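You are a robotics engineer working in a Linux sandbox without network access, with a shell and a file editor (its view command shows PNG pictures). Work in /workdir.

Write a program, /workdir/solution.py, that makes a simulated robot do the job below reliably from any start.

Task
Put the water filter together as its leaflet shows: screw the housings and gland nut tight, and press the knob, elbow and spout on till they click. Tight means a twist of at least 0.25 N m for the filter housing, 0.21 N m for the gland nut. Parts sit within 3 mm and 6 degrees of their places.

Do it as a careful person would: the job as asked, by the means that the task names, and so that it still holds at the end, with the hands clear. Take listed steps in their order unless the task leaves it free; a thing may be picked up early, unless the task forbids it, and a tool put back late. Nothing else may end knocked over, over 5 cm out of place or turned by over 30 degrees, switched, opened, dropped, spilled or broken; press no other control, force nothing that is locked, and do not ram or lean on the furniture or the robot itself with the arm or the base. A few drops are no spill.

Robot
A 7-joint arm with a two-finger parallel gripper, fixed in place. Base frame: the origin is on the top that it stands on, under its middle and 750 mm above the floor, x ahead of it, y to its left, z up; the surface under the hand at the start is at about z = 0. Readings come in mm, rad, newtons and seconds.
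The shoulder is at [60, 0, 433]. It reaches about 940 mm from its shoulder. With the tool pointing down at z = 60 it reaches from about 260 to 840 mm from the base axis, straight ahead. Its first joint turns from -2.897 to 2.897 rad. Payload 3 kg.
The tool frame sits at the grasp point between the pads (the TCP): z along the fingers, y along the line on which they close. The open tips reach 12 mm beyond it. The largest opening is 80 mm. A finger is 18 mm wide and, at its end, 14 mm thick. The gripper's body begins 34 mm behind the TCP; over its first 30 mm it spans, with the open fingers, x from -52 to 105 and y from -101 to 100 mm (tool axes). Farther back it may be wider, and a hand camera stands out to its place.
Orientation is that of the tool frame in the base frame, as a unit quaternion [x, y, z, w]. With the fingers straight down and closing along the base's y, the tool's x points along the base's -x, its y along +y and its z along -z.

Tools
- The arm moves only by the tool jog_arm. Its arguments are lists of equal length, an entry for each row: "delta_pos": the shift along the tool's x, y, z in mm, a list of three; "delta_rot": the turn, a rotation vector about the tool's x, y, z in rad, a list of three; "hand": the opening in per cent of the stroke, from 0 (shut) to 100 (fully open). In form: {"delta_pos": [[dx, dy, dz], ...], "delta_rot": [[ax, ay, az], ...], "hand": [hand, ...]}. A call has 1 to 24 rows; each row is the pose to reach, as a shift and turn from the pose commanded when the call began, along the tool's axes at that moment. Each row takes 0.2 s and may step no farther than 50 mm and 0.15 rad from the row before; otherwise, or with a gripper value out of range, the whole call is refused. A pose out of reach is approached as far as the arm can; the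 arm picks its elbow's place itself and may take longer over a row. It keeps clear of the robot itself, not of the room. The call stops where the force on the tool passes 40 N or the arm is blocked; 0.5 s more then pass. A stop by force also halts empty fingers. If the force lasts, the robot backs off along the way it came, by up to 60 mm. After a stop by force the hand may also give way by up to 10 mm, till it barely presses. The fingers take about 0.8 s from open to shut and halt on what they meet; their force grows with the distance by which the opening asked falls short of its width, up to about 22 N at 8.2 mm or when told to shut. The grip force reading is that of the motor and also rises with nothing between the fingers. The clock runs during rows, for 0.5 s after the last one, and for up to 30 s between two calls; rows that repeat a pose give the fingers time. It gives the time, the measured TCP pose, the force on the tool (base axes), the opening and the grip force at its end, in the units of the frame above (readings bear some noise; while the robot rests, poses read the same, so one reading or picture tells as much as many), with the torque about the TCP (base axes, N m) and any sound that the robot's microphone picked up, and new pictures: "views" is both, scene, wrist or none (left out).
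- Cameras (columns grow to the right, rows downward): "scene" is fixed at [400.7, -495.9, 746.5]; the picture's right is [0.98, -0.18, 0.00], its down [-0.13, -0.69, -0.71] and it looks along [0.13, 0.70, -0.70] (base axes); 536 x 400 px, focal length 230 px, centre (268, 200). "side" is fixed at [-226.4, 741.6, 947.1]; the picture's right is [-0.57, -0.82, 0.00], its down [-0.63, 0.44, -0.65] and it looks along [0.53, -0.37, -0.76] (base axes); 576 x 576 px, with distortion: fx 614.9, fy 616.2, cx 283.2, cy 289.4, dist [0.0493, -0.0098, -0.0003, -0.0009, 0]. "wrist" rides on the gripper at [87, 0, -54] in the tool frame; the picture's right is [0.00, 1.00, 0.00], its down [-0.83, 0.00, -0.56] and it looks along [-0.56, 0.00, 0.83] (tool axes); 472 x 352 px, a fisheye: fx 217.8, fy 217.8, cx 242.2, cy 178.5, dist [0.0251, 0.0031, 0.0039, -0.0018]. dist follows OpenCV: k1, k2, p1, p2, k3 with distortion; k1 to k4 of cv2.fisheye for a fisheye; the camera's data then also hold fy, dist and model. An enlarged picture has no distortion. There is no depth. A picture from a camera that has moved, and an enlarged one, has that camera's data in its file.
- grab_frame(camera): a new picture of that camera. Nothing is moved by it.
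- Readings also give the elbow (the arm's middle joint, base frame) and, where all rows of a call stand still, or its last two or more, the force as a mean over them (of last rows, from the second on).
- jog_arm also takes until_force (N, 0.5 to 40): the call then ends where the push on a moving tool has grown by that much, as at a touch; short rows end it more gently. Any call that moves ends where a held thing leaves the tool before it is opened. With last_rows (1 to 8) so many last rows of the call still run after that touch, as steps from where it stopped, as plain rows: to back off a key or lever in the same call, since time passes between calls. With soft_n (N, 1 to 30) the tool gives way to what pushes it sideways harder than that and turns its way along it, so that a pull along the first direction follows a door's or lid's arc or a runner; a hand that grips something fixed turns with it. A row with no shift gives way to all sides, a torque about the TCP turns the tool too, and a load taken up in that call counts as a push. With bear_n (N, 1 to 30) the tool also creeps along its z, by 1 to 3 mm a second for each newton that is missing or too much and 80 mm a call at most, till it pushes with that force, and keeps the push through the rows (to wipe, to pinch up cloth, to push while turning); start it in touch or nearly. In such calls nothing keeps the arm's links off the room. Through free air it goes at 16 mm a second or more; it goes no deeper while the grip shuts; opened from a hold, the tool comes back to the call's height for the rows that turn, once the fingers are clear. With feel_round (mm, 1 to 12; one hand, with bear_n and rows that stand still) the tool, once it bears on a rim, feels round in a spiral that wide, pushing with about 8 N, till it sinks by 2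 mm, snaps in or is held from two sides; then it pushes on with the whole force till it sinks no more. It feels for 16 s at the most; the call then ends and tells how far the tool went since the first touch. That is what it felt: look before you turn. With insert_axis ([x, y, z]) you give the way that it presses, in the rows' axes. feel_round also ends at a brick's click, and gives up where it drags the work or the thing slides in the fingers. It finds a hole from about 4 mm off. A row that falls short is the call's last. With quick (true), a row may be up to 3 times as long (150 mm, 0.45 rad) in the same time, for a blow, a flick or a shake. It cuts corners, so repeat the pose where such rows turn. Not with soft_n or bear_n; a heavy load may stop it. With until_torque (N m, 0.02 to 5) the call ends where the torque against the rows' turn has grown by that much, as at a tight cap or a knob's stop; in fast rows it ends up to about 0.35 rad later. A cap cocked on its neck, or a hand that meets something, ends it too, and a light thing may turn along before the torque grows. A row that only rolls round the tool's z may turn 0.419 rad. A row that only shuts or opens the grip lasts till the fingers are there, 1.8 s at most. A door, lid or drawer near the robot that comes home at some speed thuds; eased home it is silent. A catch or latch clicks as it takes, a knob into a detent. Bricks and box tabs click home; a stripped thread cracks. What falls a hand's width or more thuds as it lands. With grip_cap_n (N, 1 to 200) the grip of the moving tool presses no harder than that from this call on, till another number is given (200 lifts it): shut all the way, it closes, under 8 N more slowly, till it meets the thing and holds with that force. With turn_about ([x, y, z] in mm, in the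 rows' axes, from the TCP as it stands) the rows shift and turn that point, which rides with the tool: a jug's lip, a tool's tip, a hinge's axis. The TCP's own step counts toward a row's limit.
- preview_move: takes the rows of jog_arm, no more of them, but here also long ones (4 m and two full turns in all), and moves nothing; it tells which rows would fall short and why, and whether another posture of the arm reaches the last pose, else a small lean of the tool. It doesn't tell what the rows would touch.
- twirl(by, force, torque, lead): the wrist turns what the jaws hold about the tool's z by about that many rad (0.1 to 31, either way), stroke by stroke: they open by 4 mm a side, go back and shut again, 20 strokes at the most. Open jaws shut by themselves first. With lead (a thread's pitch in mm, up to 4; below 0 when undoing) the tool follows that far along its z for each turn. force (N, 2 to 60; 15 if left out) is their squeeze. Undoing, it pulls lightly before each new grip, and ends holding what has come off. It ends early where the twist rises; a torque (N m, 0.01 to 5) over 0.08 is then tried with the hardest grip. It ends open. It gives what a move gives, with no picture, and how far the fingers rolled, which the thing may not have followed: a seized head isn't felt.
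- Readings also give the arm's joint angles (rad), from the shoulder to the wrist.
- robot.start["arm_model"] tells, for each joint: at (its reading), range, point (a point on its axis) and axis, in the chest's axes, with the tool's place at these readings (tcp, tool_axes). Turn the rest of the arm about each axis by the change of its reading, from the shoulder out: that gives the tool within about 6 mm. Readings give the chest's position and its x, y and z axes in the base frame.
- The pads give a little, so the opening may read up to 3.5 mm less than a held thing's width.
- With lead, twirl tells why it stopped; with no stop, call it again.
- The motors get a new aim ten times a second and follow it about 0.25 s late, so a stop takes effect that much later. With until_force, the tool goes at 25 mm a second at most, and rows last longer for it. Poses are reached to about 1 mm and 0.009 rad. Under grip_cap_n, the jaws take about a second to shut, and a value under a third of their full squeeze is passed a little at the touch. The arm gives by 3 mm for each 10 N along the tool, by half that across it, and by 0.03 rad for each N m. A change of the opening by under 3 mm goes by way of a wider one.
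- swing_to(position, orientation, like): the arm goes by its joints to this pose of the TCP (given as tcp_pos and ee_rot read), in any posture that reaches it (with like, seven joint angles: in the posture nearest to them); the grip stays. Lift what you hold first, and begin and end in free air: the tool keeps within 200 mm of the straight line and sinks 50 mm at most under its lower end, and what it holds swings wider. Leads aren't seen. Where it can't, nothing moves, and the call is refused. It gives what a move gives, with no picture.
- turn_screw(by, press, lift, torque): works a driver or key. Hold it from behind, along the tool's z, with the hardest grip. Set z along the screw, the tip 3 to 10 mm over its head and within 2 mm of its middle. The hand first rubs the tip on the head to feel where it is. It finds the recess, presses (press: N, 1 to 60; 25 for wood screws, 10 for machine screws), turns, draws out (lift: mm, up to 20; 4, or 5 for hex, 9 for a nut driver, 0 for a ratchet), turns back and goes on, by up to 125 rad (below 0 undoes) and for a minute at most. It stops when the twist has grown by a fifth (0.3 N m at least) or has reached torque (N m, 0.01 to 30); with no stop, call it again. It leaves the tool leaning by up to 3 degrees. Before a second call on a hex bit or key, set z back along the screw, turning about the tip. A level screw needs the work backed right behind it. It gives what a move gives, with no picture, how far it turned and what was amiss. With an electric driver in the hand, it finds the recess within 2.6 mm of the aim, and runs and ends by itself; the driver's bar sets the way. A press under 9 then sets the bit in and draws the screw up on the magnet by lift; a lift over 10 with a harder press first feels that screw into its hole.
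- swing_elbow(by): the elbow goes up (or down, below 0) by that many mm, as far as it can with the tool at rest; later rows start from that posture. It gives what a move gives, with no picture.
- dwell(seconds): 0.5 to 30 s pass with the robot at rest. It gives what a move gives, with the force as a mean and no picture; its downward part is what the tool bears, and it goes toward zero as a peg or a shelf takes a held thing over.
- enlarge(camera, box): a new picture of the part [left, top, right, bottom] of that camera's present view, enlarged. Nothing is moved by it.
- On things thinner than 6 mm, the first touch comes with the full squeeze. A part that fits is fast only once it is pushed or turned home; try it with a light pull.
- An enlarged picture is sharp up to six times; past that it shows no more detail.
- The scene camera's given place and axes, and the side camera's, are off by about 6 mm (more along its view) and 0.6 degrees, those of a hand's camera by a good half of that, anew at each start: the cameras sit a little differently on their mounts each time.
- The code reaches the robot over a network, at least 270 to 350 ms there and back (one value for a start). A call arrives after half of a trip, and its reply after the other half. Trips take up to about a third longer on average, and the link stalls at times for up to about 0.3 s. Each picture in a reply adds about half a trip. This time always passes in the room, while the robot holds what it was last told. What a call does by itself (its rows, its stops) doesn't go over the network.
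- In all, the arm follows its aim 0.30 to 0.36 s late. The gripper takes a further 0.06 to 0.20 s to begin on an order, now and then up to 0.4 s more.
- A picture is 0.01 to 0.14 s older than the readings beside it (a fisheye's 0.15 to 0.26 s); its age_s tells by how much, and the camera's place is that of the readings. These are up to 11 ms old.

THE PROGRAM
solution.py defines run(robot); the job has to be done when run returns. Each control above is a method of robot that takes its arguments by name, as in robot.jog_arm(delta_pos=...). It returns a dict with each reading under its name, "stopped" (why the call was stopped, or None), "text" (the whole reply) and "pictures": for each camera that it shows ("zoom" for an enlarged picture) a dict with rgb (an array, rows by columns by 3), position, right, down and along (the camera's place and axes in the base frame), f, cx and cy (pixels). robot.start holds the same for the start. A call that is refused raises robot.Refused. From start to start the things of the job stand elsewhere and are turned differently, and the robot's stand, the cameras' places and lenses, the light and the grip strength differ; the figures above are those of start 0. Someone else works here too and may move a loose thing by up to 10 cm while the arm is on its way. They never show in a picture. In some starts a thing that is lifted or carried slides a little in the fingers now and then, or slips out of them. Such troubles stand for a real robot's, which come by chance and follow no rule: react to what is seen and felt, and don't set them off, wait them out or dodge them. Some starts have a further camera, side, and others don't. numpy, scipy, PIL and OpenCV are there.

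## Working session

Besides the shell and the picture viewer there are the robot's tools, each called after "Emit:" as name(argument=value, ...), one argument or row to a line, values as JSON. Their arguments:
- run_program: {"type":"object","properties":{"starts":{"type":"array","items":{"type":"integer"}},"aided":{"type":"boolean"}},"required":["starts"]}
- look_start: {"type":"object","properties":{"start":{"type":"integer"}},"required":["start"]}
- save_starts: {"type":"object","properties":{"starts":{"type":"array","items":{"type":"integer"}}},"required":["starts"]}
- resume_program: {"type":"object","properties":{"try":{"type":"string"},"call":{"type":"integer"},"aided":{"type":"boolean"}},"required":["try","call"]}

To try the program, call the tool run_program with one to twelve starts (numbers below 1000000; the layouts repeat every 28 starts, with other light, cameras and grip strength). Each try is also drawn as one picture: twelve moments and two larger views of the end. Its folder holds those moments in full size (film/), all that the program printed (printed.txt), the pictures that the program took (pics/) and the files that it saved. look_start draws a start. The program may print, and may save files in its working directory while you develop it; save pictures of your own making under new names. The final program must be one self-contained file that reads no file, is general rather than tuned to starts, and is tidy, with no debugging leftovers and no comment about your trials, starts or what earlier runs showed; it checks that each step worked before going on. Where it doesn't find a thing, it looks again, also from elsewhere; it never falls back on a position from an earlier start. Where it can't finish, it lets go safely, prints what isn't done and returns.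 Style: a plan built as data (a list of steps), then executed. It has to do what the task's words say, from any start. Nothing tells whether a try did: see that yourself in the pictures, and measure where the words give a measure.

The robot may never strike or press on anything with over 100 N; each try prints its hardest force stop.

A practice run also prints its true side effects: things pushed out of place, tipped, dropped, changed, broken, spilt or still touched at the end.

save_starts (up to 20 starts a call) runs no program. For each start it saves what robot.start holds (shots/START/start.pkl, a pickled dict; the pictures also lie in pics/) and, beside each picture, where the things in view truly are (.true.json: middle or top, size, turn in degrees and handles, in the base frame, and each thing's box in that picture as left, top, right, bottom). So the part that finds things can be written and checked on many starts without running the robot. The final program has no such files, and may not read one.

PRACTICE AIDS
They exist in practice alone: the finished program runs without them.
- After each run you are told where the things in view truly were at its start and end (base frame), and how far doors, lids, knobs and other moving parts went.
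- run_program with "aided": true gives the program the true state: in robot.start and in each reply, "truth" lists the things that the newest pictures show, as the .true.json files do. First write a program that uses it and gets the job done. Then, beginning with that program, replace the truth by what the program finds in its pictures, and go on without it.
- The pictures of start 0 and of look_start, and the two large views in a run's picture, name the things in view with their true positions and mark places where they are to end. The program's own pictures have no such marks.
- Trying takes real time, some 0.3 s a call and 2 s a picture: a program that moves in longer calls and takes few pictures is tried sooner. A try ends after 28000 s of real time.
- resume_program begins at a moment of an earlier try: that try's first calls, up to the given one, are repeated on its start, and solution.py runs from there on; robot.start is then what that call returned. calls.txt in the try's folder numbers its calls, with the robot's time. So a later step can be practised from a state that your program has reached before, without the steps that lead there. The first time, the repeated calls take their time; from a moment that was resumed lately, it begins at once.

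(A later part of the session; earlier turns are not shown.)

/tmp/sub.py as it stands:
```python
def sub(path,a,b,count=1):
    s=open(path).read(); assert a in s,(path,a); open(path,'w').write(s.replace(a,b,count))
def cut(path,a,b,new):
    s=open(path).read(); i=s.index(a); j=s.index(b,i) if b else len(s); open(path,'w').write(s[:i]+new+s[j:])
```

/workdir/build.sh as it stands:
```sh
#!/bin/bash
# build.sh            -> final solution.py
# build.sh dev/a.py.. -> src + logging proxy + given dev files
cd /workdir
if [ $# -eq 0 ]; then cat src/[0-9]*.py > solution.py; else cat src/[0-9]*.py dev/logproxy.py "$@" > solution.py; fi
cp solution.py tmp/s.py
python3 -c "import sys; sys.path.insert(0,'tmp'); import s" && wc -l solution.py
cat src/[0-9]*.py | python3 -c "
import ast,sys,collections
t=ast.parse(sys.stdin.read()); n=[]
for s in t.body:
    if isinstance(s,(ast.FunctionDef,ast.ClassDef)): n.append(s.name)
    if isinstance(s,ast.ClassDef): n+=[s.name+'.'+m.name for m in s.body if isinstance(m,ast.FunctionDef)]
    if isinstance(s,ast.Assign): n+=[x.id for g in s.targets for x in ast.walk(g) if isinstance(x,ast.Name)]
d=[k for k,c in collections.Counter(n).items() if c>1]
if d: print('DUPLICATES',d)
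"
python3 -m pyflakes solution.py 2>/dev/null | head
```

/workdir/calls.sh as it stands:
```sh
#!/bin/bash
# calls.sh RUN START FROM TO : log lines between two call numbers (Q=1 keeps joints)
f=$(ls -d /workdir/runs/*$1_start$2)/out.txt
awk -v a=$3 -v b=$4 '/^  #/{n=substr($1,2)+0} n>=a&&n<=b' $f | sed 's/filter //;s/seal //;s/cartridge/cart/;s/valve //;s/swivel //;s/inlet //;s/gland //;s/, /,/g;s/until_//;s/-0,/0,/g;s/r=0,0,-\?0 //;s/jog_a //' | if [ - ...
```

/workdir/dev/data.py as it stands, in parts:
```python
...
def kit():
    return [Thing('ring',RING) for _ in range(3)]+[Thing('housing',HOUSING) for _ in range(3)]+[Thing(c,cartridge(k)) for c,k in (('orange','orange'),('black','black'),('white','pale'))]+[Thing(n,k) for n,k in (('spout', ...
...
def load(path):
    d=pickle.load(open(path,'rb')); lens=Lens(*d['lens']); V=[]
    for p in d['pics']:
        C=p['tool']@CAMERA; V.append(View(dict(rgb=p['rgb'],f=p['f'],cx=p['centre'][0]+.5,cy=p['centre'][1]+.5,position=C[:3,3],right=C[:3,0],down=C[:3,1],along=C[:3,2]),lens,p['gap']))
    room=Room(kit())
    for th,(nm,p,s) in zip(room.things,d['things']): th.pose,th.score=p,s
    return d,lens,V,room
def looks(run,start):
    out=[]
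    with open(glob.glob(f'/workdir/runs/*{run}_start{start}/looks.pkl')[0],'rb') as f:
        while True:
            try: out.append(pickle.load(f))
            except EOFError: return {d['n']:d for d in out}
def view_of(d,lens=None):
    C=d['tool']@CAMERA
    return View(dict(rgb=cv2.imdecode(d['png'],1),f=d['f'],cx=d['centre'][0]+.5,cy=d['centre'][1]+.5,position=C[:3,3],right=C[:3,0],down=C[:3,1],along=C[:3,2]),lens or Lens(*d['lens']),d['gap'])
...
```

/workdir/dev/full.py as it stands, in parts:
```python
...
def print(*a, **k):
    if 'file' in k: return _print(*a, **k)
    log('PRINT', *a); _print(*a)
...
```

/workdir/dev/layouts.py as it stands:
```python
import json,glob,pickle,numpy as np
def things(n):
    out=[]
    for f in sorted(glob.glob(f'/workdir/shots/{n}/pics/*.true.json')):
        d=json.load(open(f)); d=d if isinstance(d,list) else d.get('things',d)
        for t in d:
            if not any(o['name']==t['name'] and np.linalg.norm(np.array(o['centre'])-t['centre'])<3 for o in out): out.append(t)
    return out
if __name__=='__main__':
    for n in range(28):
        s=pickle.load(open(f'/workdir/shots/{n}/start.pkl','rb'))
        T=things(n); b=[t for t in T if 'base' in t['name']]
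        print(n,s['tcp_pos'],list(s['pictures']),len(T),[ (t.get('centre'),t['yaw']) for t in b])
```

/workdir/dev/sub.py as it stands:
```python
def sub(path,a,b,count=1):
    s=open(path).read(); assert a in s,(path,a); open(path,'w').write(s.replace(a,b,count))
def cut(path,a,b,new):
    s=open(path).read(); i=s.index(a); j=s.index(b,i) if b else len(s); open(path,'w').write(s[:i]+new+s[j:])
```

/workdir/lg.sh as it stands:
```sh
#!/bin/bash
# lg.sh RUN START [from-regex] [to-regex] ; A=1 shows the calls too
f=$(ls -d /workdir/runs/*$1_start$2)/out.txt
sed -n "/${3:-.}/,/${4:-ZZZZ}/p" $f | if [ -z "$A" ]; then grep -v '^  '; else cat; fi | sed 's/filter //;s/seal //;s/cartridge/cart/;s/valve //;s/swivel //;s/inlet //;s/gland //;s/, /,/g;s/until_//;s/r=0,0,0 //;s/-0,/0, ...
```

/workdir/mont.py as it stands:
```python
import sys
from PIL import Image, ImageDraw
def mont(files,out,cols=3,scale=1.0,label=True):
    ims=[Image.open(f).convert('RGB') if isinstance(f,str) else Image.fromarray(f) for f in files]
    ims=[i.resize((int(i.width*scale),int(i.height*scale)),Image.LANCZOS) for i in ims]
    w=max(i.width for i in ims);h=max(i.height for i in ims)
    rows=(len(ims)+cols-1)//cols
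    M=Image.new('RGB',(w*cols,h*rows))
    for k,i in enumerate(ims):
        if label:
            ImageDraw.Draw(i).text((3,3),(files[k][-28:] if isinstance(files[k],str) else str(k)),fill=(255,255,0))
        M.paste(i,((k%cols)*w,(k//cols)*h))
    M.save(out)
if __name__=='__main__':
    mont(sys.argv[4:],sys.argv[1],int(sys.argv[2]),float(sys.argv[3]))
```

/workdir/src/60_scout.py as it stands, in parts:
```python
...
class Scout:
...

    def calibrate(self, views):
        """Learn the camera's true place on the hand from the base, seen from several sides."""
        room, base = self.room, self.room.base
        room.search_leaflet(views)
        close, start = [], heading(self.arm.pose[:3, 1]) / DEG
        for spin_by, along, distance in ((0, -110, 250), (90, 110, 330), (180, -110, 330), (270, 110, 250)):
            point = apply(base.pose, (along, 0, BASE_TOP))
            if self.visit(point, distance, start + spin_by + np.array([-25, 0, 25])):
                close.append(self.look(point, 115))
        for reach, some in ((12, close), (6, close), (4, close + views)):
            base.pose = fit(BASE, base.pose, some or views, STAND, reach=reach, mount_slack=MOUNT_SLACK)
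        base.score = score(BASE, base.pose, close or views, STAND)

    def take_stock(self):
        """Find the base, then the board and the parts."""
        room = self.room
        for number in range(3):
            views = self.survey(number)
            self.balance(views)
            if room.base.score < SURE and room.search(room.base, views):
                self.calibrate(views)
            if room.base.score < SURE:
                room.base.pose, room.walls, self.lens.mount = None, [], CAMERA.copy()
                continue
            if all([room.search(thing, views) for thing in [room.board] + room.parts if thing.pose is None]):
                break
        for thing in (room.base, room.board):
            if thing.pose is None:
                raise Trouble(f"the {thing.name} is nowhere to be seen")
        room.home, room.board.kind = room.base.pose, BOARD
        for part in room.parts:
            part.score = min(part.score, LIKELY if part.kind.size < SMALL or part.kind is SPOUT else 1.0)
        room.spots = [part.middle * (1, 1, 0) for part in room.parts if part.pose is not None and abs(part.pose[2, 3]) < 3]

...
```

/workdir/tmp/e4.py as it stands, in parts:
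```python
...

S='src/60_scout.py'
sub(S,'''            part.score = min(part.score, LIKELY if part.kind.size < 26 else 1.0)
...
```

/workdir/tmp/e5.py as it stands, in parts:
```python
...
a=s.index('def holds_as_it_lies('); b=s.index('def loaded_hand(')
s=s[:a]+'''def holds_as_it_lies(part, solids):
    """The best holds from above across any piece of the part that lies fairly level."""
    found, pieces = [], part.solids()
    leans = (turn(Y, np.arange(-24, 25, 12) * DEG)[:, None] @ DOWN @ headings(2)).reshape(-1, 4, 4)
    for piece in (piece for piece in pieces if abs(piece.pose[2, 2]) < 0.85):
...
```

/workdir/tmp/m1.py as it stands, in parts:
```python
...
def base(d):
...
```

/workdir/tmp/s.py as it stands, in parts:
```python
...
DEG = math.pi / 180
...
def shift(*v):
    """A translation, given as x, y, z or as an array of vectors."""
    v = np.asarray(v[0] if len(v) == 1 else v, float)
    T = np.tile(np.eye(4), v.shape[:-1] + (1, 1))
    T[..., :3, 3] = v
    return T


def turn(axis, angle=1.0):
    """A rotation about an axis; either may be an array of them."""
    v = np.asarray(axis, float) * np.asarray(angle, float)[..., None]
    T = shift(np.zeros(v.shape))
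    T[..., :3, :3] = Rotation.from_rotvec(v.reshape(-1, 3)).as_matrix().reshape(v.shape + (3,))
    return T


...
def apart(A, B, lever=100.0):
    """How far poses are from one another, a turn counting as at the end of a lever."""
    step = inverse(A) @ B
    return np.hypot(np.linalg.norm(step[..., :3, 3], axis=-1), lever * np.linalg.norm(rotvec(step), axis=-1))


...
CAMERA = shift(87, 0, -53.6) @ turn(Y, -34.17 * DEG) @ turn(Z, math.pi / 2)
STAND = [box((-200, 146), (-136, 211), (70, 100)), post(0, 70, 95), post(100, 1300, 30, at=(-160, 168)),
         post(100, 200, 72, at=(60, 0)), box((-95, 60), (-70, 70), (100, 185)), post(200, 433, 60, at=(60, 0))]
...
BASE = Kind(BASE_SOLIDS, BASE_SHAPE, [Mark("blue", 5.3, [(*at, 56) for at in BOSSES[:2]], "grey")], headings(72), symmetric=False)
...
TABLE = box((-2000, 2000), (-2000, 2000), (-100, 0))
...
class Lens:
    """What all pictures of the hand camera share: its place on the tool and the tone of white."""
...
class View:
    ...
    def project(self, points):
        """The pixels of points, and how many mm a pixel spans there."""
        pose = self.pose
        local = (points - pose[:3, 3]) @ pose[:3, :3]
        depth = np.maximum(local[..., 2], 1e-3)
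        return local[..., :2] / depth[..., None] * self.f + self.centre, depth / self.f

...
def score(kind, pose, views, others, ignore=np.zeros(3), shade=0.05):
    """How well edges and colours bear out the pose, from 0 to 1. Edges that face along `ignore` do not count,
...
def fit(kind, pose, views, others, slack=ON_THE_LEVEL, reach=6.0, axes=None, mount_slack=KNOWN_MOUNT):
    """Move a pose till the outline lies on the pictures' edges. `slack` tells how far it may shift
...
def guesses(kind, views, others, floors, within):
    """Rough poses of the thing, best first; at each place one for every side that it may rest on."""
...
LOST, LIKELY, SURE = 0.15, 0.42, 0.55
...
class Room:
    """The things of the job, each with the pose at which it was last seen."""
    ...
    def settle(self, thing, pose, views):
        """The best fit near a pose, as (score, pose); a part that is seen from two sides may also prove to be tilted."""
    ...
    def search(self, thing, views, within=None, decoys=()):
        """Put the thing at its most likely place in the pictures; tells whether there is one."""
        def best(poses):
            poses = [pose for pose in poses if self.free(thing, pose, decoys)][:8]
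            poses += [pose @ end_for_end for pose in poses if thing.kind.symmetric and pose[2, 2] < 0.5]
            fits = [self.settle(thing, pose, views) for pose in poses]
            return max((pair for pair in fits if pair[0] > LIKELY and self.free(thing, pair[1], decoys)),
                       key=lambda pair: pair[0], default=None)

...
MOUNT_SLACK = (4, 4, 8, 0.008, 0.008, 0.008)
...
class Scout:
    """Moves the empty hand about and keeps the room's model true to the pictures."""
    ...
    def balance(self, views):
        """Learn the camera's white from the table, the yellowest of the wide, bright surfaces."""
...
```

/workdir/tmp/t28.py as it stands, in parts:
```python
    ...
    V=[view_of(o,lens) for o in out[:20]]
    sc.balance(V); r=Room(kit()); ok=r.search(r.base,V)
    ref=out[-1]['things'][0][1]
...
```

```bash
cd /workdir; cat > tmp/t29.py <<'E'
import sys; sys.path.insert(0,'dev')
from data import *
seen=set(); D=[]
for d in sorted(glob.glob('runs/0[34]*_start*'))[::-1]:
    st=d.split('start')[1]
    if st in seen: continue
    if sys.argv[1:] and st not in sys.argv[1:]: continue
    out=[]
    try:
        with open(d+'/looks.pkl','rb') as f:
            for _ in range(27): out.append(pickle.load(f))
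    except Exception: continue
    seen.add(st)
    sc=Scout.__new__(Scout); sc.lens=lens=Lens(CAMERA.copy(),np.ones(3,np.float32))
    V=[view_of(o,lens) for o in out[:20]]
    sc.balance(V); r=Room(kit())
    ref=out[-1]['things'][0][1]
    if ref is None: ref=shift(301,-74,0)@turn(Z,-135*DEG)
    G=guesses(BASE,V,STAND,[TABLE],r.in_reach)[:8]
    res=[]
    for g in G:
        s_,p=r.settle(r.base,g,V)
        lens.mount=CAMERA.copy()
        q=fit(BASE,p,V,STAND,reach=8,mount_slack=MOUNT_SLACK); s2=score(BASE,q,V,STAND)
        lens.mount=CAMERA.copy()
        res.append(f'{apart(g,ref):.0f}>{apart(p,ref):.0f}:{s_:.2f}/{s2:.2f}')
    print(st,*res,flush=True)
E
python3 tmp/t29.py
```

```text
57 9>8:0.45/0.70 317>315:0.35/0.56 430>429:0.31/0.32 519>518:0.32/0.34 390>390:0.33/0.33 380>380:0.28/0.30 416>417:0.30/0.31 411>410:0.30/0.30
55 4>4:0.62/0.73 316>315:0.49/0.58 298>299:0.33/0.34 232>231:0.32/0.33 267>268:0.29/0.30 368>368:0.29/0.29 408>408:0.30/0.31 291>290:0.28/0.29
54 4>4:0.63/0.72 316>314:0.50/0.57 386>386:0.33/0.34 400>400:0.30/0.31 386>386:0.33/0.35 390>390:0.30/0.32 442>442:0.29/0.30 459>460:0.28/0.29
53 3>4:0.50/0.73 316>316:0.39/0.57 414>415:0.28/0.29 222>223:0.32/0.33 230>231:0.33/0.34 376>375:0.31/0.31 406>406:0.29/0.29 428>428:0.28/0.29
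51 5>6:0.51/0.71 316>316:0.40/0.56 272>271:0.31/0.31 374>374:0.34/0.34 257>256:0.30/0.30 418>418:0.29/0.28 454>453:0.25/0.26 380>380:0.27/0.28
48 8>8:0.42/0.68 315>315:0.33/0.55 360>360:0.31/0.32 190>189:0.29/0.31 369>368:0.29/0.30 415>415:0.27/0.27 415>415:0.27/0.28 202>201:0.30/0.31
46 8>8:0.49/0.72 315>315:0.39/0.56 486>486:0.29/0.31 363>363:0.27/0.29 70>72:0.29/0.43 451>452:0.26/0.28 431>432:0.30/0.31 429>429:0.27/0.29
45 3>2:0.71/0.73 316>316:0.57/0.59 344>344:0.31/0.31 388>387:0.30/0.32 403>403:0.33/0.33 394>394:0.33/0.34 381>382:0.29/0.30 429>428:0.28/0.28
41 4>4:0.61/0.71 316>315:0.50/0.57 371>372:0.33/0.34 263>263:0.32/0.32 252>254:0.30/0.31 366>368:0.30/0.31 368>369:0.29/0.29 407>409:0.30/0.30
32 3>4:0.61/0.72 316>316:0.45/0.56 406>406:0.30/0.32 381>381:0.29/0.30 397>397:0.34/0.34 389>389:0.32/0.33 289>289:0.29/0.29 380>379:0.30/0.31
31 4>4:0.68/0.71 316>316:0.55/0.57 496>494:0.28/0.29 396>397:0.30/0.30 420>418:0.30/0.31 350>351:0.32/0.32 401>400:0.33/0.34 407>406:0.29/0.32
28 8>8:0.50/0.68 316>316:0.41/0.52 361>361:0.30/0.30 357>357:0.28/0.28 371>370:0.29/0.29 364>364:0.27/0.29 365>364:0.29/0.29 352>352:0.26/0.27
29 6>6:0.54/0.69 316>313:0.43/0.55 436>435:0.32/0.34 386>386:0.32/0.32 421>420:0.30/0.31 418>418:0.28/0.29 379>378:0.29/0.30 271>272:0.28/0.29
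8 1>1:0.59/0.70 316>315:0.47/0.55 249>248:0.29/0.30 275>275:0.29/0.31 261>262:0.29/0.31 458>458:0.27/0.27 284>286:0.27/0.27 335>334:0.25/0.29
7 3>4:0.62/0.72 316>315:0.51/0.57 412>412:0.32/0.34 559>559:0.24/0.24 252>253:0.30/0.30 410>410:0.29/0.30 392>392:0.33/0.34 411>409:0.29/0.29
5 5>4:0.50/0.65 316>316:0.41/0.50 375>375:0.29/0.31 443>442:0.27/0.27 380>381:0.26/0.27 406>405:0.28/0.29 410>410:0.26/0.27 388>388:0.25/0.26
24 4>4:0.57/0.71 316>315:0.44/0.55 329>329:0.29/0.31 243>243:0.32/0.32 256>255:0.32/0.33 353>354:0.26/0.28 382>383:0.32/0.33 447>447:0.32/0.32
22 5>5:0.51/0.72 317>317:0.39/0.56 383>383:0.33/0.33 425>426:0.27/0.28 419>419:0.26/0.26 424>425:0.29/0.30 443>444:0.30/0.31 437>438:0.26/0.26
2 2>2:0.66/0.71 316>315:0.52/0.57 294>295:0.31/0.32 388>388:0.34/0.35 385>386:0.35/0.36 298>300:0.30/0.32 384>385:0.28/0.28 245>247:0.31/0.32
14 5>7:0.47/0.71 317>316:0.38/0.57 425>424:0.30/0.31 408>407:0.32/0.33 469>469:0.29/0.29 407>407:0.27/0.29 452>451:0.29/0.30 356>358:0.31/0.31
11 2>2:0.61/0.69 316>316:0.47/0.55 298>298:0.28/0.30 290>289:0.29/0.29 379>380:0.28/0.29 379>378:0.33/0.33 350>350:0.26/0.27 484>484:0.27/0.27
9 8>7:0.49/0.71 315>315:0.38/0.56 219>219:0.29/0.31 277>277:0.27/0.28 228>229:0.30/0.31 284>284:0.29/0.29 457>457:0.25/0.25 427>427:0.28/0.29
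6 7>6:0.48/0.72 317>317:0.40/0.56 222>223:0.33/0.33 397>397:0.32/0.32 431>431:0.28/0.29 454>455:0.29/0.29 386>386:0.33/0.33 377>378:0.31/0.31
4 5>5:0.56/0.71 315>315:0.43/0.55 379>380:0.30/0.30 240>240:0.32/0.34 397>397:0.34/0.35 373>373:0.26/0.26 388>388:0.32/0.33 366>366:0.28/0.29
3 2>3:0.62/0.70 316>315:0.49/0.56 489>489:0.28/0.29 417>416:0.27/0.28 402>401:0.29/0.32 430>428:0.27/0.31 457>457:0.25/0.27 415>413:0.27/0.29
21 5>4:0.63/0.71 316>314:0.50/0.57 199>199:0.32/0.32 253>254:0.30/0.30 204>203:0.32/0.32 430>430:0.31/0.31 431>430:0.30/0.31 277>274:0.30/0.30
19 3>3:0.62/0.64 316>315:0.50/0.51 382>384:0.32/0.32 272>271:0.29/0.30 281>281:0.29/0.29 384>385:0.29/0.29 453>452:0.26/0.26 398>397:0.26/0.27
16 4>5:0.60/0.65 316>316:0.49/0.53 229>229:0.29/0.29 226>225:0.29/0.29 364>364:0.29/0.30 412>411:0.28/0.28 369>371:0.25/0.25 428>430:0.26/0.27
15 3>2:0.57/0.71 316>316:0.46/0.56 394>394:0.29/0.31 430>430:0.30/0.30 402>401:0.30/0.31 398>399:0.26/0.29 388>388:0.29/0.31 334>335:0.29/0.30
12 2>2:0.54/0.72 316>316:0.45/0.58 360>359:0.30/0.31 379>378:0.32/0.33 264>264:0.29/0.29 357>357:0.30/0.31 354>354:0.29/0.30 394>393:0.29/0.29
10 1>1:0.62/0.68 316>316:0.50/0.54 293>294:0.27/0.28 304>305:0.28/0.29 383>383:0.26/0.26 222>222:0.28/0.29 268>268:0.29/0.30 338>337:0.26/0.26
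0 5>4:0.58/0.76 316>316:0.46/0.57 366>365:0.33/0.34 364>364:0.29/0.32 376>374:0.29/0.30 370>369:0.31/0.32 370>370:0.32/0.33 358>358:0.30/0.32
```

```bash
cd /workdir; python3 - <<'E'
import sys; sys.path.insert(0,'dev')
from sub import sub
sub('src/60_scout.py','''    def calibrate(self, views):''','''    def search_base(self, views):
        """Put the base at its most likely place; tells whether there is one.
        The camera's place on the hand is still unsure, so each guess is judged with the place that suits it best."""
        def merit(pose):
            value = score(BASE, fit(BASE, pose, views, STAND, reach=8, mount_slack=MOUNT_SLACK), views, STAND)
            self.lens.mount = CAMERA.copy()
            return value

        poses = [fit(BASE, pose, views, STAND) for pose in guesses(BASE, views, STAND, [TABLE], self.room.in_reach)[:8]]
        merits = [merit(pose) for pose in poses]
        self.room.base.pose = poses[np.argmax(merits)] if max(merits, default=0) > LIKELY else None
        return self.room.base.pose is not None

    def calibrate(self, views):''')
sub('src/60_scout.py','room.search(room.base, views):','self.search_base(views):')
sub('tmp/t28.py','ok=r.search(r.base,V)','sc.room=r; ok=sc.search_base(V)')
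E
./build.sh; python3 tmp/t28.py | cut -c1-75; grep -h "SRCH.*board" runs/044*/out.txt runs/043*/out.txt runs/042*/out.txt 2>/dev/null | cut -c1-70
```

```text
1974 solution.py
57 True 0.0 (282.9,211.0,0.0) yaw 1.2 tilt 0 7.8 [-0.01  0.    0.02] float3
55 True 0.0 (228.6,-147.0,-0.0) yaw -135.7 tilt 0 3.6 [-0.  0.  0.] float32
54 True 0.0 (226.5,-146.6,0.0) yaw -136.0 tilt 0 3.7 [-0.  0.  0.] float32
53 True 0.0 (303.3,-72.6,-0.0) yaw -134.1 tilt 0 3.7 [-0.  0. -0.] float32
51 True 0.0 (235.6,-144.0,-0.0) yaw -134.5 tilt 0 5.8 [0. 0. 0.] float32
48 True 0.0 (230.5,-153.1,-0.0) yaw -135.0 tilt 0 8.3 [-0.    0.   -0.01] f
46 True 0.0 (297.7,-82.1,0.0) yaw -135.2 tilt 0 7.9 [-0.    0.    0.01] flo
45 True 0.0 (264.4,60.8,-0.0) yaw -89.7 tilt 0 1.7 [-0.    0.   -0.01] floa
41 True 0.0 (229.9,-149.3,-0.0) yaw -135.6 tilt 0 4.3 [-0.  0. -0.] float32
32 True 0.0 (301.1,-78.0,-0.0) yaw -135.0 tilt 0 False [-0.18  0.    0.08] 
31 True 0.0 (411.3,-218.7,-0.0) yaw 179.7 tilt 0 4.2 [-0.    0.    0.01] fl
28 True 0.0 (257.7,260.8,0.0) yaw -90.3 tilt 0 7.6 [-0.  0.  0.] float32
29 True 0.0 (296.1,214.8,-0.0) yaw -1.0 tilt 0 5.6 [-0.    0.    0.02] floa
8 True 0.0 (264.8,109.6,0.0) yaw -90.4 tilt 0 0.9 [ 0.01  0.   -0.01] float
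7 True 0.0 (230.5,-148.1,-0.0) yaw -135.6 tilt 0 3.9 [ 0.    0.   -0.01] fl
5 True 0.0 (299.5,-70.5,0.0) yaw -134.9 tilt 0 3.8 [ 0.  0. -0.] float32
24 True 0.0 (265.1,-43.6,-0.0) yaw -90.8 tilt 0 4.1 [-0.    0.    0.02] flo
22 True 0.0 (303.7,-70.1,-0.0) yaw -134.6 tilt 0 5.2 [ 0.01  0.   -0.01] fl
2 True 0.0 (228.9,-146.3,-0.0) yaw -135.5 tilt 0 2.3 [-0.    0.   -0.01] fl
14 True 0.0 (270.1,65.2,-0.0) yaw -89.4 tilt 0 6.9 [-0.  0. -0.] float32
11 True 0.0 (265.3,-112.2,0.0) yaw -135.5 tilt 0 2.1 [-0.  0.  0.] float32
9 True 0.0 (263.7,53.7,0.0) yaw -90.8 tilt 0 6.6 [ 0.01  0.   -0.01] float3
6 True 0.0 (299.5,-67.7,-0.0) yaw -134.8 tilt 0 5.8 [-0.  0. -0.] float32
4 True 0.0 (299.8,-80.4,-0.0) yaw -135.3 tilt 0 5.5 [-0.    0.    0.01] flo
3 True 0.0 (407.9,-213.2,0.0) yaw 179.5 tilt 0 2.6 [-0.    0.    0.01] floa
21 True 0.0 (226.3,-146.4,-0.0) yaw -135.9 tilt 0 4.1 [-0.    0.   -0.01] f
19 True 0.0 (265.1,62.6,-0.0) yaw -89.2 tilt 0 3.2 [-0.  0. -0.] float32
16 True 0.0 (441.3,62.8,0.0) yaw -135.1 tilt 0 4.6 [ 0.  0. -0.] float32
15 True 0.0 (228.6,-144.7,0.0) yaw -135.2 tilt 0 2.1 [ 0.  0. -0.] float32
12 True 0.0 (264.8,358.5,0.0) yaw -89.7 tilt 0 1.7 [0. 0. 0.] float32
10 True 0.0 (229.6,-143.5,0.0) yaw -134.9 tilt 0 1.3 [-0.  0.  0.] float32
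0 True 0.0 (261.5,263.1,0.0) yaw -90.3 tilt 0 4.5 [-0.  0.  0.] float32
SRCH #52 board True s0.72 (350.6,-108.0,0.0 y-103 t0.0) ? views 20 cpu
SRCH #48 board True s0.58 (93.6,-245.4,0.0 y-180 t0.0) ? views 20 cpu 
SRCH #50 board True s0.74 (22.1,-405.5,-0.0 y-135 t0.0) err [-0.9, -0.
SRCH #52 board True s0.75 (309.7,-296.8,0.0 y-91 t0.0) err [-0.3, -0.8
SRCH #52 board True s0.73 (92.6,-334.9,-0.0 y-135 t0.0) err [-1.4, -0.
SRCH #51 board True s0.72 (22.5,-404.5,-0.0 y-135 t0.0) err [-0.5, 0.5
SRCH #47 board True s0.74 (23.0,-405.1,-0.0 y-135 t0.0) ? views 20 cpu
SRCH #48 board True s0.73 (93.3,-334.1,-0.0 y-135 t0.0) ? views 20 cpu
SRCH #52 board True s0.74 (21.9,-404.7,-0.0 y-135 t0.0) err [-1.1, 0.3
SRCH #47 board True s0.74 (23.3,-404.2,-0.0 y-135 t0.0) ? views 20 cpu
SRCH #51 board True s0.77 (619.1,252.1,0.0 y-0 t0.0) ? views 20 cpu 2.
SRCH #52 board True s0.76 (620.4,251.9,-0.0 y-0 t0.0) ? views 20 cpu 1
```

```bash
cd /workdir; ./lg.sh 044 51 | head -70 | cut -c1-220
```

```text
SRCH #32 base True s0.52 (235.6,-144.0,-0.0 y-135 t0.0) ? views 20 cpu 3.5
SRCH #47 board True s0.74 (23.0,-405.1,-0.0 y-135 t0.0) ? views 20 cpu 2.3
SRCH #47 ring 1 True s0.87 (-91.7,-403.7,18.0 y-135 t0.0) err [0.3,-0.7,-0.0] tilt 0 views 20 cpu 0.3
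SRCH #47 ring 2 True s0.87 (-35.3,-347.1,18.0 y-135 t0.0) err [-0.3,-1.1,-0.0] tilt 0 views 20 cpu 0.2
SRCH #47 ring 3 True s0.86 (21.4,-290.4,18.0 y-135 t0.0) err [0.4,-0.4,-0.0] tilt 0 views 20 cpu 0.1
SRCH #47 white cart True s0.77 (446.3,-16.0,0.0 y0 t0.0) err [0.3,-0.0,-0.5] tilt 0 views 20 cpu 2.7
SRCH #47 black cart True s0.79 (544.0,-6.6,0.0 y0 t0.0) err [0.0,0.4,-0.5] tilt 0 views 20 cpu 2.9
SRCH #47 orange cart True s0.79 (396.9,203.2,0.0 y-0 t0.0) err [-0.1,0.2,-0.5] tilt 0 views 20 cpu 3.2
SRCH #47 housing 1 True s0.67 (231.4,135.2,0.0 y-0 t0.0) err [0.4,0.2,0.0] tilt 0 views 20 cpu 3.2
SRCH #47 housing 2 True s0.63 (520.3,78.5,-0.0 y0 t0.0) err [0.3,0.5,0.0] tilt 0 views 20 cpu 3.4
SRCH #47 housing 3 True s0.59 (336.5,-201.3,0.0 y-0 t0.0) err [0.5,-0.3,0.0] tilt 0 views 20 cpu 3.6
SRCH #47 spindle True s0.79 (297.9,-278.5,-0.0 y0 t0.0) err [-0.1,0.5,-0.0] tilt 0 views 20 cpu 1.6
SRCH #47 nut True s0.86 (-170.7,-338.1,-0.0 y0 t0.0) err [0.3,-0.1,-0.0] tilt 0 views 20 cpu 1.1
SRCH #47 knob True s0.77 (186.6,-524.0,-0.0 y0 t0.0) err [0.6,-1.0,-1.0] tilt 0 views 20 cpu 1.4
SRCH #47 elbow True s0.73 (-24.9,-411.7,18.0 y-37 t90.0) err [-0.0,-0.0,0.0] tilt 90 views 20 cpu 1.5
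SRCH #47 spout True s0.78 (29.4,-516.1,10.0 y45 t0.0) err [0.4,-0.3,0.0] tilt 1 views 20 cpu 0.2
STEP ring 1 #47 t69 cpu 35
PREP ring 1 at (-91.7,-403.7,18.0 y-135 t0.0) err [0.3,-0.7,-0.0] tilt 0 cost 8 lean 0 w55 to base cpu 1
CONF #52 ring 1 True s1.00 moved 0.5 (-91.8,-403.3,18.0 y-135 t0.0) err [0.2,-0.3,-0.0] tilt 0
CONF #55 ring 1 True s1.00 moved 0.3 (-92.1,-403.3,18.0 y-135 t0.0) err [-0.1,-0.3,0.0] tilt 0
GRIP ring 1 True gap 53.8 of 55 force 30.5
LOCA #62 base  s0.50 by [-0.5 -0.2] -0.04 riders 
SIGHT #62 ring 1 foot moved [0. 0. 0.] turned [0. 0. 0.] err [-0.0,-0.1,-1.1] tilt 1 (before err [-0.0,-0.1,-1.1] tilt 1) base moved [-0.5 -0.2] goal (300.2,-74.6,36.0 y-125 t0.0)
LOWER ring 1 True calls 2 d [-0.8  0.  -1.3] err [-0.5,-0.6,-1.3] tilt 1
LOCA #67 base  s0.68 by [0.6 0.4] 0.06 riders 
CONF #67 ring 1 True s1.00 moved 0.4 (300.7,-73.7,32.0 y-135 t0.0) err [0.7,0.3,-0.0] tilt 0
STEP ring 2 #67 t140 cpu 37
PREP ring 2 at (-35.3,-347.1,18.0 y-135 t0.0) err [-0.3,-1.1,-0.0] tilt 0 cost 8 lean 0 w55 to base cpu 0
CONF #73 ring 2 True s1.00 moved 0.4 (-35.3,-346.8,18.0 y165 t0.0) err [-0.3,-0.8,-0.0] tilt 0
CONF #76 ring 2 True s1.00 moved 0.4 (-35.7,-346.6,18.0 y165 t0.0) err [-0.7,-0.6,0.0] tilt 0
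GRIP ring 2 True gap 53.3 of 55 force 31.3
LOCA #82 base  s0.38 by [-0.4 -0.5] 0.15 riders [0.1,-0.4,-0.0]
SIGHT #82 ring 2 foot moved [0. 0. 0.] turned [0. 0. 0.] err [-0.0,0.2,-1.3] tilt 1 (before err [-0.0,0.2,-1.3] tilt 1) base moved [-0.4 -0.5] goal (242.3,-132.6,36.0 y-175 t0.0)
LOWER ring 2 True calls 2 d [ 0.1  0.2 -1.6] err [-0.6,0.6,-0.6] tilt 1
LOCA #87 base  s0.63 by [0.5 0.1] -0.12 riders [0.8,-0.4,0.0]
CONF #87 ring 2 True s1.00 moved 0.7 (243.5,-132.7,32.0 y-135 t0.0) err [0.5,0.3,0.0] tilt 0
STEP ring 3 #87 t179 cpu 38
PREP ring 3 at (21.4,-290.4,18.0 y-135 t0.0) err [0.4,-0.4,-0.0] tilt 0 cost 8 lean 0 w55 to base cpu 0
CONF #92 ring 3 True s1.00 moved 0.2 (21.3,-290.5,18.0 y55 t0.0) err [0.3,-0.5,-0.0] tilt 0
CONF #95 ring 3 True s1.00 moved 0.1 (21.2,-290.4,18.0 y55 t0.0) err [0.2,-0.4,-0.0] tilt 0
GRIP ring 3 True gap 53.2 of 55 force 30.9
PRINT ring 3: the seal ring 3 slipped out of the fingers
LOCA #109 base {'widely': True} s0.74 by [-0.6 -0.4] 0.03 riders [0.1,-0.8,0.0] [-0.8,0.1,0.0]
LOCA #115 board {'widely': True} s0.62 by [0.1 0.1] -0.01 riders 
SRCH #124 ring 3 False s0.00 (183.1,-191.1,0.0 y85 t0.1) err [-0.9,-1.1,-40.0] tilt 18 views 2 cpu 0.0
SRCH #132 ring 3 False s0.00 (183.1,-191.1,0.0 y85 t0.1) err [-0.9,-1.1,-40.0] tilt 18 views 2 cpu 0.0
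SRCH #132 ring 3 False s0.00 (183.1,-191.1,0.0 y85 t0.1) err [-0.9,-1.1,-40.0] tilt 18 views 2 cpu 0.0
SRCH #132 ring 3 False s0.00 (183.1,-191.1,0.0 y85 t0.1) err [-0.9,-1.1,-40.0] tilt 18 views 2 cpu 0.0
SRCH #164 ring 3 False s0.00 (183.1,-191.1,0.0 y85 t0.1) err [-0.9,-1.1,-40.0] tilt 18 views 20 cpu 0.9
SRCH #164 ring 3 False s0.00 (183.1,-191.1,0.0 y85 t0.1) err [-0.9,-1.1,-40.0] tilt 18 views 20 cpu 0.8
SRCH #164 ring 3 False s0.00 (183.1,-191.1,0.0 y85 t0.1) err [-0.9,-1.1,-40.0] tilt 18 views 20 cpu 0.8
SRCH #198 ring 3 False s0.00 (183.1,-191.1,0.0 y85 t0.1) err [-0.9,-1.1,-40.0] tilt 18 views 22 cpu 1.0
SRCH #198 ring 3 False s0.00 (183.1,-191.1,0.0 y85 t0.1) err [-0.9,-1.1,-40.0] tilt 18 views 22 cpu 0.9
SRCH #198 ring 3 False s0.00 (183.1,-191.1,0.0 y85 t0.1) err [-0.9,-1.1,-40.0] tilt 18 views 22 cpu 0.9
SRCH #229 ring 3 False s0.00 (183.1,-191.1,0.0 y85 t0.1) err [-0.9,-1.1,-40.0] tilt 18 views 20 cpu 0.9
SRCH #229 ring 3 False s0.00 (183.1,-191.1,0.0 y85 t0.1) err [-0.9,-1.1,-40.0] tilt 18 views 20 cpu 0.9
SRCH #229 ring 3 False s0.00 (183.1,-191.1,0.0 y85 t0.1) err [-0.9,-1.1,-40.0] tilt 18 views 20 cpu 0.9
PRINT ring 3: the seal ring 3 is nowhere to be seen
LOCA #238 base {'widely': True} s0.73 by [-0.1 -0. ] -0.07 riders [0.1,-1.0,0.0] [-0.9,0.0,0.0]
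LOCA #244 board {'widely': True} s0.62 by [-0.2 -0.1] 0.00 riders 
SRCH #275 ring 3 False s0.00 None ? views 20 cpu 0.9
SRCH #275 ring 3 False s0.00 None ? views 20 cpu 0.9
SRCH #275 ring 3 False s0.00 None ? views 20 cpu 0.9
SRCH #309 ring 3 False s0.00 None ? views 22 cpu 0.9
SRCH #309 ring 3 False s0.00 None ? views 22 cpu 0.8
SRCH #309 ring 3 False s0.00 None ? views 22 cpu 0.8
SRCH #340 ring 3 False s0.00 None ? views 20 cpu 1.0
SRCH #340 ring 3 False s0.00 None ? views 20 cpu 1.0
SRCH #340 ring 3 False s0.00 None ? views 20 cpu 1.0
PRINT ring 3: the seal ring 3 is nowhere to be seen
```

```bash
cd /workdir; cat > tmp/t30.py <<'E'
import sys; sys.path.insert(0,'dev')
from data import *
L=looks('044',51); ks=[k for k in sorted(L) if 100<k<135]; print(ks)
print([t for t in L[ks[-1]]['truth'] if 'ring' in t['name']])
ims=[]
for k in ks:
    v=view_of(L[k]); u=(v.project(np.array([184,-190,42.]))[0]).astype(int)
    h=int(50/v.project(np.array([184,-190,42.]))[1])
    im=np.pad(v.rgb,((300,300),(300,300),(0,0)))[u[1]+300-h:u[1]+300+h,u[0]+300-h:u[0]+300+h]
    if im.size: ims.append(cv2.resize(im,(330,330),interpolation=cv2.INTER_CUBIC))
ims+=[ims[0]*0]*8
cv2.imwrite('tmp/a.png',np.vstack([np.hstack(ims[i:i+4]) for i in (0,4)])[...,::-1])
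E
python3 tmp/t30.py; ./calls.sh 044 51 96 104 | cut -c1-260
```

```text
[106, 109, 112, 115, 119, 124, 128, 132]
[{'name': 'seal ring', 'centre': [184.0, -190.0, 42.0], 'size': [55.0, 55.0, 4.0], 'yaw': -105.0, 'tilt': 18, 'foot_top_z': [29.0, 55.0]}, {'name': 'seal ring', 'centre': [243.0, -133.0, 34.0], 'size': [55.0, 55.0, 4.0], 'yaw': -116.0, 'tilt': 0, 'foot_top_z': [32.0, 36.0]}, {'name': 'seal ring', 'centre': [300.0, -74.0, 34.0], 'size': [55.0, 55.0, 4.0], 'yaw': -125.0, 'tilt': 0, 'foot_top_z': [32.0, 36.0]}]
  #96 n=1 d=0,0,0 h=0.0 grip_cap_n=200 > t196 p 21.5,-290.4,28.3 F -0.4,0.3,0.2 M -0.02,-0.05,0.02 g 53.2  
GRIP ring 3 True gap 53.2 of 55 force 30.9
  #97 n=6 d=0,0,-25 h=0.0 force=12 > t198 p 20.3,-290.4,52.9 F -0.5,0,0.3 M -0.04,0,0.03 g 53.2  
  #98 n=4 d=0,0,-50 h=0.0 > t200 p 20.4,-290.3,103.4 F 0.2,0,0.5 M 0.02,-0.04,0.02 g 53.2  
  #99 n=10 d=-175.7,-76.9,-3 r=0,0,-0.523 h=0.0 > t204 p 183.1,-190.9,106.6 F -0.3,0,-0.1 M -0.02,0.01,-0.01 g 23.1 row 10: the held thing left the tool; the commanded pose is now the measured one 
PRINT ring 3: the seal ring 3 slipped out of the fingers
  #100 n=1 d=0,0,-0 h=36.1 > t205 p 183,-190.9,106.5 F -0.3,0.2,-0.4 M 0,0.03,-0.02 g 35.9  
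  #101 n=8 d=-0.1,-0.1,-83.4 h=36.1 > t208 p 183.2,-191.3,190.1 F -0.1,0.1,-0.6 M -0.03,-0.04,0.02 g 35.9  
  #102 swing  > t211 p 219.1,-451.9,239.6 F 0.2,0.7,0.1 M -0.03,-0.01,0.02 g 35.9  
  #103 swing  > t213 p 120.5,-431.4,295.1 F -0.5,0.7,-0.2 M 0,-0.03,-0.01 g 35.9  
  #104 swing  > t215 p 200.5,-316.8,251.7 F 0.2,0.6,-0.3 M 0.03,-0.05,-0.02 g 35.9  
```

View /workdir/tmp/a.png

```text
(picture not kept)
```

```bash
cd /workdir; cat src/70_grips.py src/40_arm.py
```

```text
# ---------------------------------------------------------------- choosing grips

ROOM_TO_OPEN = 13.0       # by how much the fingers open wider than the part
LIFT, HOVER = 75.0, 19.0


@dataclass
class Seat:
    """Where a part goes on the base or the board."""
    on: str
    pose: np.ndarray
    let_go: float = 0.0   # how far above that the fingers leave it
    entry: float = 0.0    # how far above that again it may first touch,
    rim: float = 0.0      # and meets the last rim that it has to pass


STANDS = {ELBOW: Seat("board", shift(*ELBOW_HOLDER, 10), 0, 16, 16), SPOUT: Seat("board", shift(*SPOUT_HOLDER, 10), 0, 34, 34)}
ON_THE_TABLE = Seat("", np.eye(4))


@dataclass
class Goal:
    """The poses that would do for a part in the hand, what each costs later on, and the seat that they are for."""
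    poses: np.ndarray
    seat: Seat
    extra: np.ndarray = 0.0
    holds: list = None    # where the part's usual holds are not to be used

    @property
    def rise(self):
        return max(self.seat.entry + HOVER, 60)


@dataclass
class Choice:
    cost: float
    hold: Hold
    pose: np.ndarray      # the part's pose, spun about its axis to suit the hold
    carry: Carry
    goal: Goal


def ways_out(tools, rise, slant=0.0):
    """For tool poses (n, 4, 4): paths upward, square to the line on which the fingers close, or back along the fingers."""
    closing = tools[:, :3, 1]
    direction = unit((1 - slant) * (Z - closing[:, 2:] * closing) - slant * tools[:, :3, 2])
    return shift(direction[:, None] * np.linspace(0, rise, 4)[:, None]) @ tools[:, None]


def workable(tools, rise, solids, width, extra=0.0, slant=0.0):
    """The stations for those tool poses that point down and close nearly level."""
    slope = np.abs(tools[:, 2, 1])
    extra = extra + np.where((slope < 0.6) & (tools[:, 2, 2] < -0.35), 15 * slope, np.inf)
    return stations(ways_out(tools, rise, slant), solids, width + ROOM_TO_OPEN, extra)


def holds_as_it_lies(part, solids):
    """The best holds from above across any piece of the part that lies fairly level."""
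    found, pieces = [], part.solids()
    leans = (turn(Y, np.arange(-24, 25, 12) * DEG)[:, None] @ DOWN @ headings(2)).reshape(-1, 4, 4)
    for piece in (piece for piece in pieces if abs(piece.pose[2, 2]) < 0.85):
        (radius, _, half), others = piece.half, [other for other in pieces if other is not piece]
        places = shift([(x, 0, z) for x in np.arange(-half - 6, half + 7, 2 + half / 15) for z in np.arange(-4, 16, 1.5)])
        tools = (shift(piece.pose[:3, 3]) @ turn(Z, heading(piece.pose[:3, 2])) @ places[:, None] @ leans).reshape(-1, 4, 4)
        axis = apply(inverse(tools), apply(piece.pose, on_axis(*np.arange(-half, half))))
        covered = ((np.abs(axis[..., 0]) < 8) & (np.abs(axis[..., 2] - 2.5) < 7.5)).sum(-1)
        tools, covered = tools[covered > 2], covered[covered > 2]
        fingers = np.concatenate([hand_balls(2 * radius + gap)[len(HAND_BALLS):] for gap in (2, ROOM_TO_OPEN)])
        costs = 30 / covered + np.linalg.norm(tools[:, :3, 3] - part.middle, axis=-1) / 5 + 20 * (1 + tools[:, 2, 2])
        totals = costs + hand_cost(tools, solids, 2 * radius + ROOM_TO_OPEN)
        totals[clearance(apply(tools, fingers[:, :3]), fingers[:, 3], others) < 0] = np.inf
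        found += [Hold(inverse(part.pose) @ tools[k], 2 * radius, costs[k]) for k in unlike(tools[:, :3, :3].reshape(-1, 9) * 4, totals, 6)]
    return sorted(found, key=lambda hold: hold.cost)


def loaded_hand(kind, grip, width):
    """Spheres that fill the hand and the part that it holds, in the tool frame."""
    return np.concatenate([hand_balls(width), np.column_stack([apply(inverse(grip), kind.balls[:, :3]), kind.balls[:, 3]])])


def choose(part, goal, solids, toll, rng):
    """The best way to take the part up and carry it to the goal; None if there is none.
    `toll` gives what it costs to get the empty hand to postures."""
    def tolled(picks):
        return sorted((replace(pick, cost=pick.cost + toll(pick.joints[-1])) for pick in picks), key=lambda pick: pick.cost)

    def options(hold):
        picks = workable(poses @ hold.tool, LIFT, solids, hold.width)
        if not picks and (part.kind not in STANDS or part.pose[2, 2] < 0.7):
            picks = workable(poses @ hold.tool, LIFT, solids, hold.width, 2.0, slant=1.0)
        places = picks and workable(goal.poses @ hold.tool, goal.rise, solids, hold.width, goal.extra)
        pairs = [(pick, place) for pick in tolled(picks)[:80] for place in places[:80]]
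        ends = np.reshape([[pick.joints[-1], place.joints[-1]] for pick, place in pairs], (-1, 14))
        costs = hold.cost + travel(ends[:, :7], ends[:, 7:]) + [pick.cost + place.cost for pick, place in pairs]
        return [(costs[k] + 1.5 * rank, hold, *pairs[k]) for rank, k in enumerate(unlike(ends, costs, 8))]

    poses = part.pose @ (part.kind.spins if goal.holds is None else headings(1))
    untried, queue, best = list(part.kind.holds if goal.holds is None else goal.holds), [], None
    for _ in range(30):
        while untried and untried[0].cost + 7 < min([np.inf if best is None else best.cost] + [option[0] for option in queue]):
            queue = sorted(queue + options(untried.pop(0)), key=lambda option: option[0])
        if not queue or (best and best.cost < queue[0][0] + 2):
            break
        _, hold, pick, place = queue.pop(0)
        family = tolled(stations(pick.poses[None], solids, hold.width + ROOM_TO_OPEN))
        family = [pick] + [replace(other, index=pick.index) for other in family[::len(family) // 24 + 1]]
        carry = carrying(family, place, solids, loaded_hand(part.kind, hold.tool, hold.width), rng)
        if carry and (not best or hold.cost + carry.cost < best.cost):
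            best = Choice(hold.cost + carry.cost, hold, poses[pick.index], carry, goal)
    return best


def onward_costs(part, rests, goal, solids):
    """For each pose at which the part could be set down: what it costs to take it from there to the goal."""
    costs = np.full(len(rests), np.inf)
    for hold in part.kind.holds:
        if costs.min() < hold.cost + 6:
            break
        places = workable(goal.poses @ hold.tool, goal.rise, solids, hold.width, goal.extra)
        for station in places and workable(rests @ hold.tool, LIFT, solids, hold.width):
            costs[station.index] = min(costs[station.index], hold.cost + station.cost + places[0].cost)
    return costs


def choose_strokes(thread, pose, solids, toll, drift=0 * Z):
    """The hold, the station and the angle of the strokes that turn a part best; None if there are none.
    A stroke may also take the part along by `drift`."""
    best = (np.inf, None)
    for span in thread.spans:
        for hold in thread.holds:
            if best[0] > hold.cost + 9 / span + 2:
                tools = shift(np.linspace(drift, 0 * Z, 7)) @ pose @ headings(72)[:, None] @ turn(Z, np.linspace(0, span, 7)) @ hold.tool
                paths = np.concatenate([tools, ways_out(tools[:, -1], LIFT)[:, 1:]], 1)
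                for station in stations(paths, solids, hold.width + 9, most=40):
                    cost = hold.cost + 9 / span + station.cost + toll(station.joints[-1])
                    best = min(best, (cost, (hold, station, span)), key=lambda pair: pair[0])
    return best[1]


# ---------------------------------------------------------------- driving the arm

class Arm:
    """The robot's controls in terms of poses. `pose` is the measured one, `aim` the commanded one."""

    def __init__(self, robot):
        self.robot, self.opening, self.sounds = robot, STROKE, []
        self.read(robot.start)

    def listen(self, reply):
        self.sounds += [line for line in reply.get("text", "").splitlines() if line.startswith("heard")]

    def read(self, reply):
        self.listen(reply)
        self.pose = shift(reply["tcp_pos"])
        self.pose[:3, :3] = Rotation.from_quat(reply["ee_rot"]).as_matrix()
        self.aim = self.pose
        self.joints = np.array(reply["joint angles"], float)
        self.force, self.moment = np.array(reply["wrist_force"], float), np.array(reply["moment"], float)
        self.gap, self.stopped, self.text = reply["finger_gap"], reply.get("stopped") or "", reply.get("text", "")

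    def jog(self, poses, openings=None, **options):
        """Pass through the poses, a row for each; tells whether all of them were run."""
        openings = np.minimum(openings or [self.opening] * len(poses), STROKE)
        for first in range(0, len(poses), 24):
            origin, hands = self.aim, openings[first:first + 24]
            rows = inverse(origin) @ np.array(poses[first:first + 24])
            shifts, turns = rows[:, :3, 3].round(1), rotvec(rows).round(3)
            batch = origin @ shift(shifts) @ turn(turns)
            self.read(self.robot.jog_arm(delta_pos=shifts.tolist(), delta_rot=turns.tolist(),
                                         hand=(100 * hands / STROKE).tolist(), **options))
            self.opening = float(hands[-1])
            if self.stopped or "out of reach" in self.text:
                if "row's line" in self.text:
                    way = np.concatenate([blend(a, b, np.linspace(0, 1, 60)) for a, b in zip([origin, *batch], batch)])
                    self.aim = way[np.argmin(apart(way, self.pose))]
                return False
            if "bear_n" not in options:
                self.aim = batch[-1]
        return True

    def line(self, target, pace=25.0, rest=0, **options):
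        """Go straight to a pose at `pace` mm a row, and rest there for some rows."""
        return self.jog(stride(self.aim, target, pace) + [target] * rest, **options)

    def rise(self, height):
        """Go straight up; where that is barred low down, draw back along the fingers first."""
        top = self.aim[2, 3] + height
        if not self.line(up(height, self.aim), 12, rest=1) and self.aim[2, 3] < top - 30:
            self.line(self.aim @ shift(0, 0, -20), 4, until_force=8)
            self.line(up(top - self.aim[2, 3], self.aim), 12, rest=1)

    def fingers(self, opening):
        self.jog([self.aim], [opening])

    def swing(self, joints):
        """Go to a posture along a straight line of the joints; tells whether it got there."""
        tool = link_frames(joints)[7]
        try:
            self.read(self.robot.swing_to(position=tool[:3, 3].tolist(), like=joints.tolist(),
                                          orientation=Rotation.from_matrix(tool[:3, :3]).as_quat().tolist()))
        except self.robot.Refused:
            return self.jog(stride(self.aim, self.pose) + list(rows_along(self.joints, [joints])))
        if not self.stopped:
            self.aim = tool
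        return not self.stopped


def stride(start, goal, pace=25.0):
    """Rows on the straight way between two poses."""
    step = inverse(start) @ goal
    count = math.ceil(max(np.linalg.norm(step[:3, 3]) / pace, np.linalg.norm(rotvec(step)) / 0.12, 1))
    return list(blend(start, goal, np.arange(1, count + 1) / count))
```

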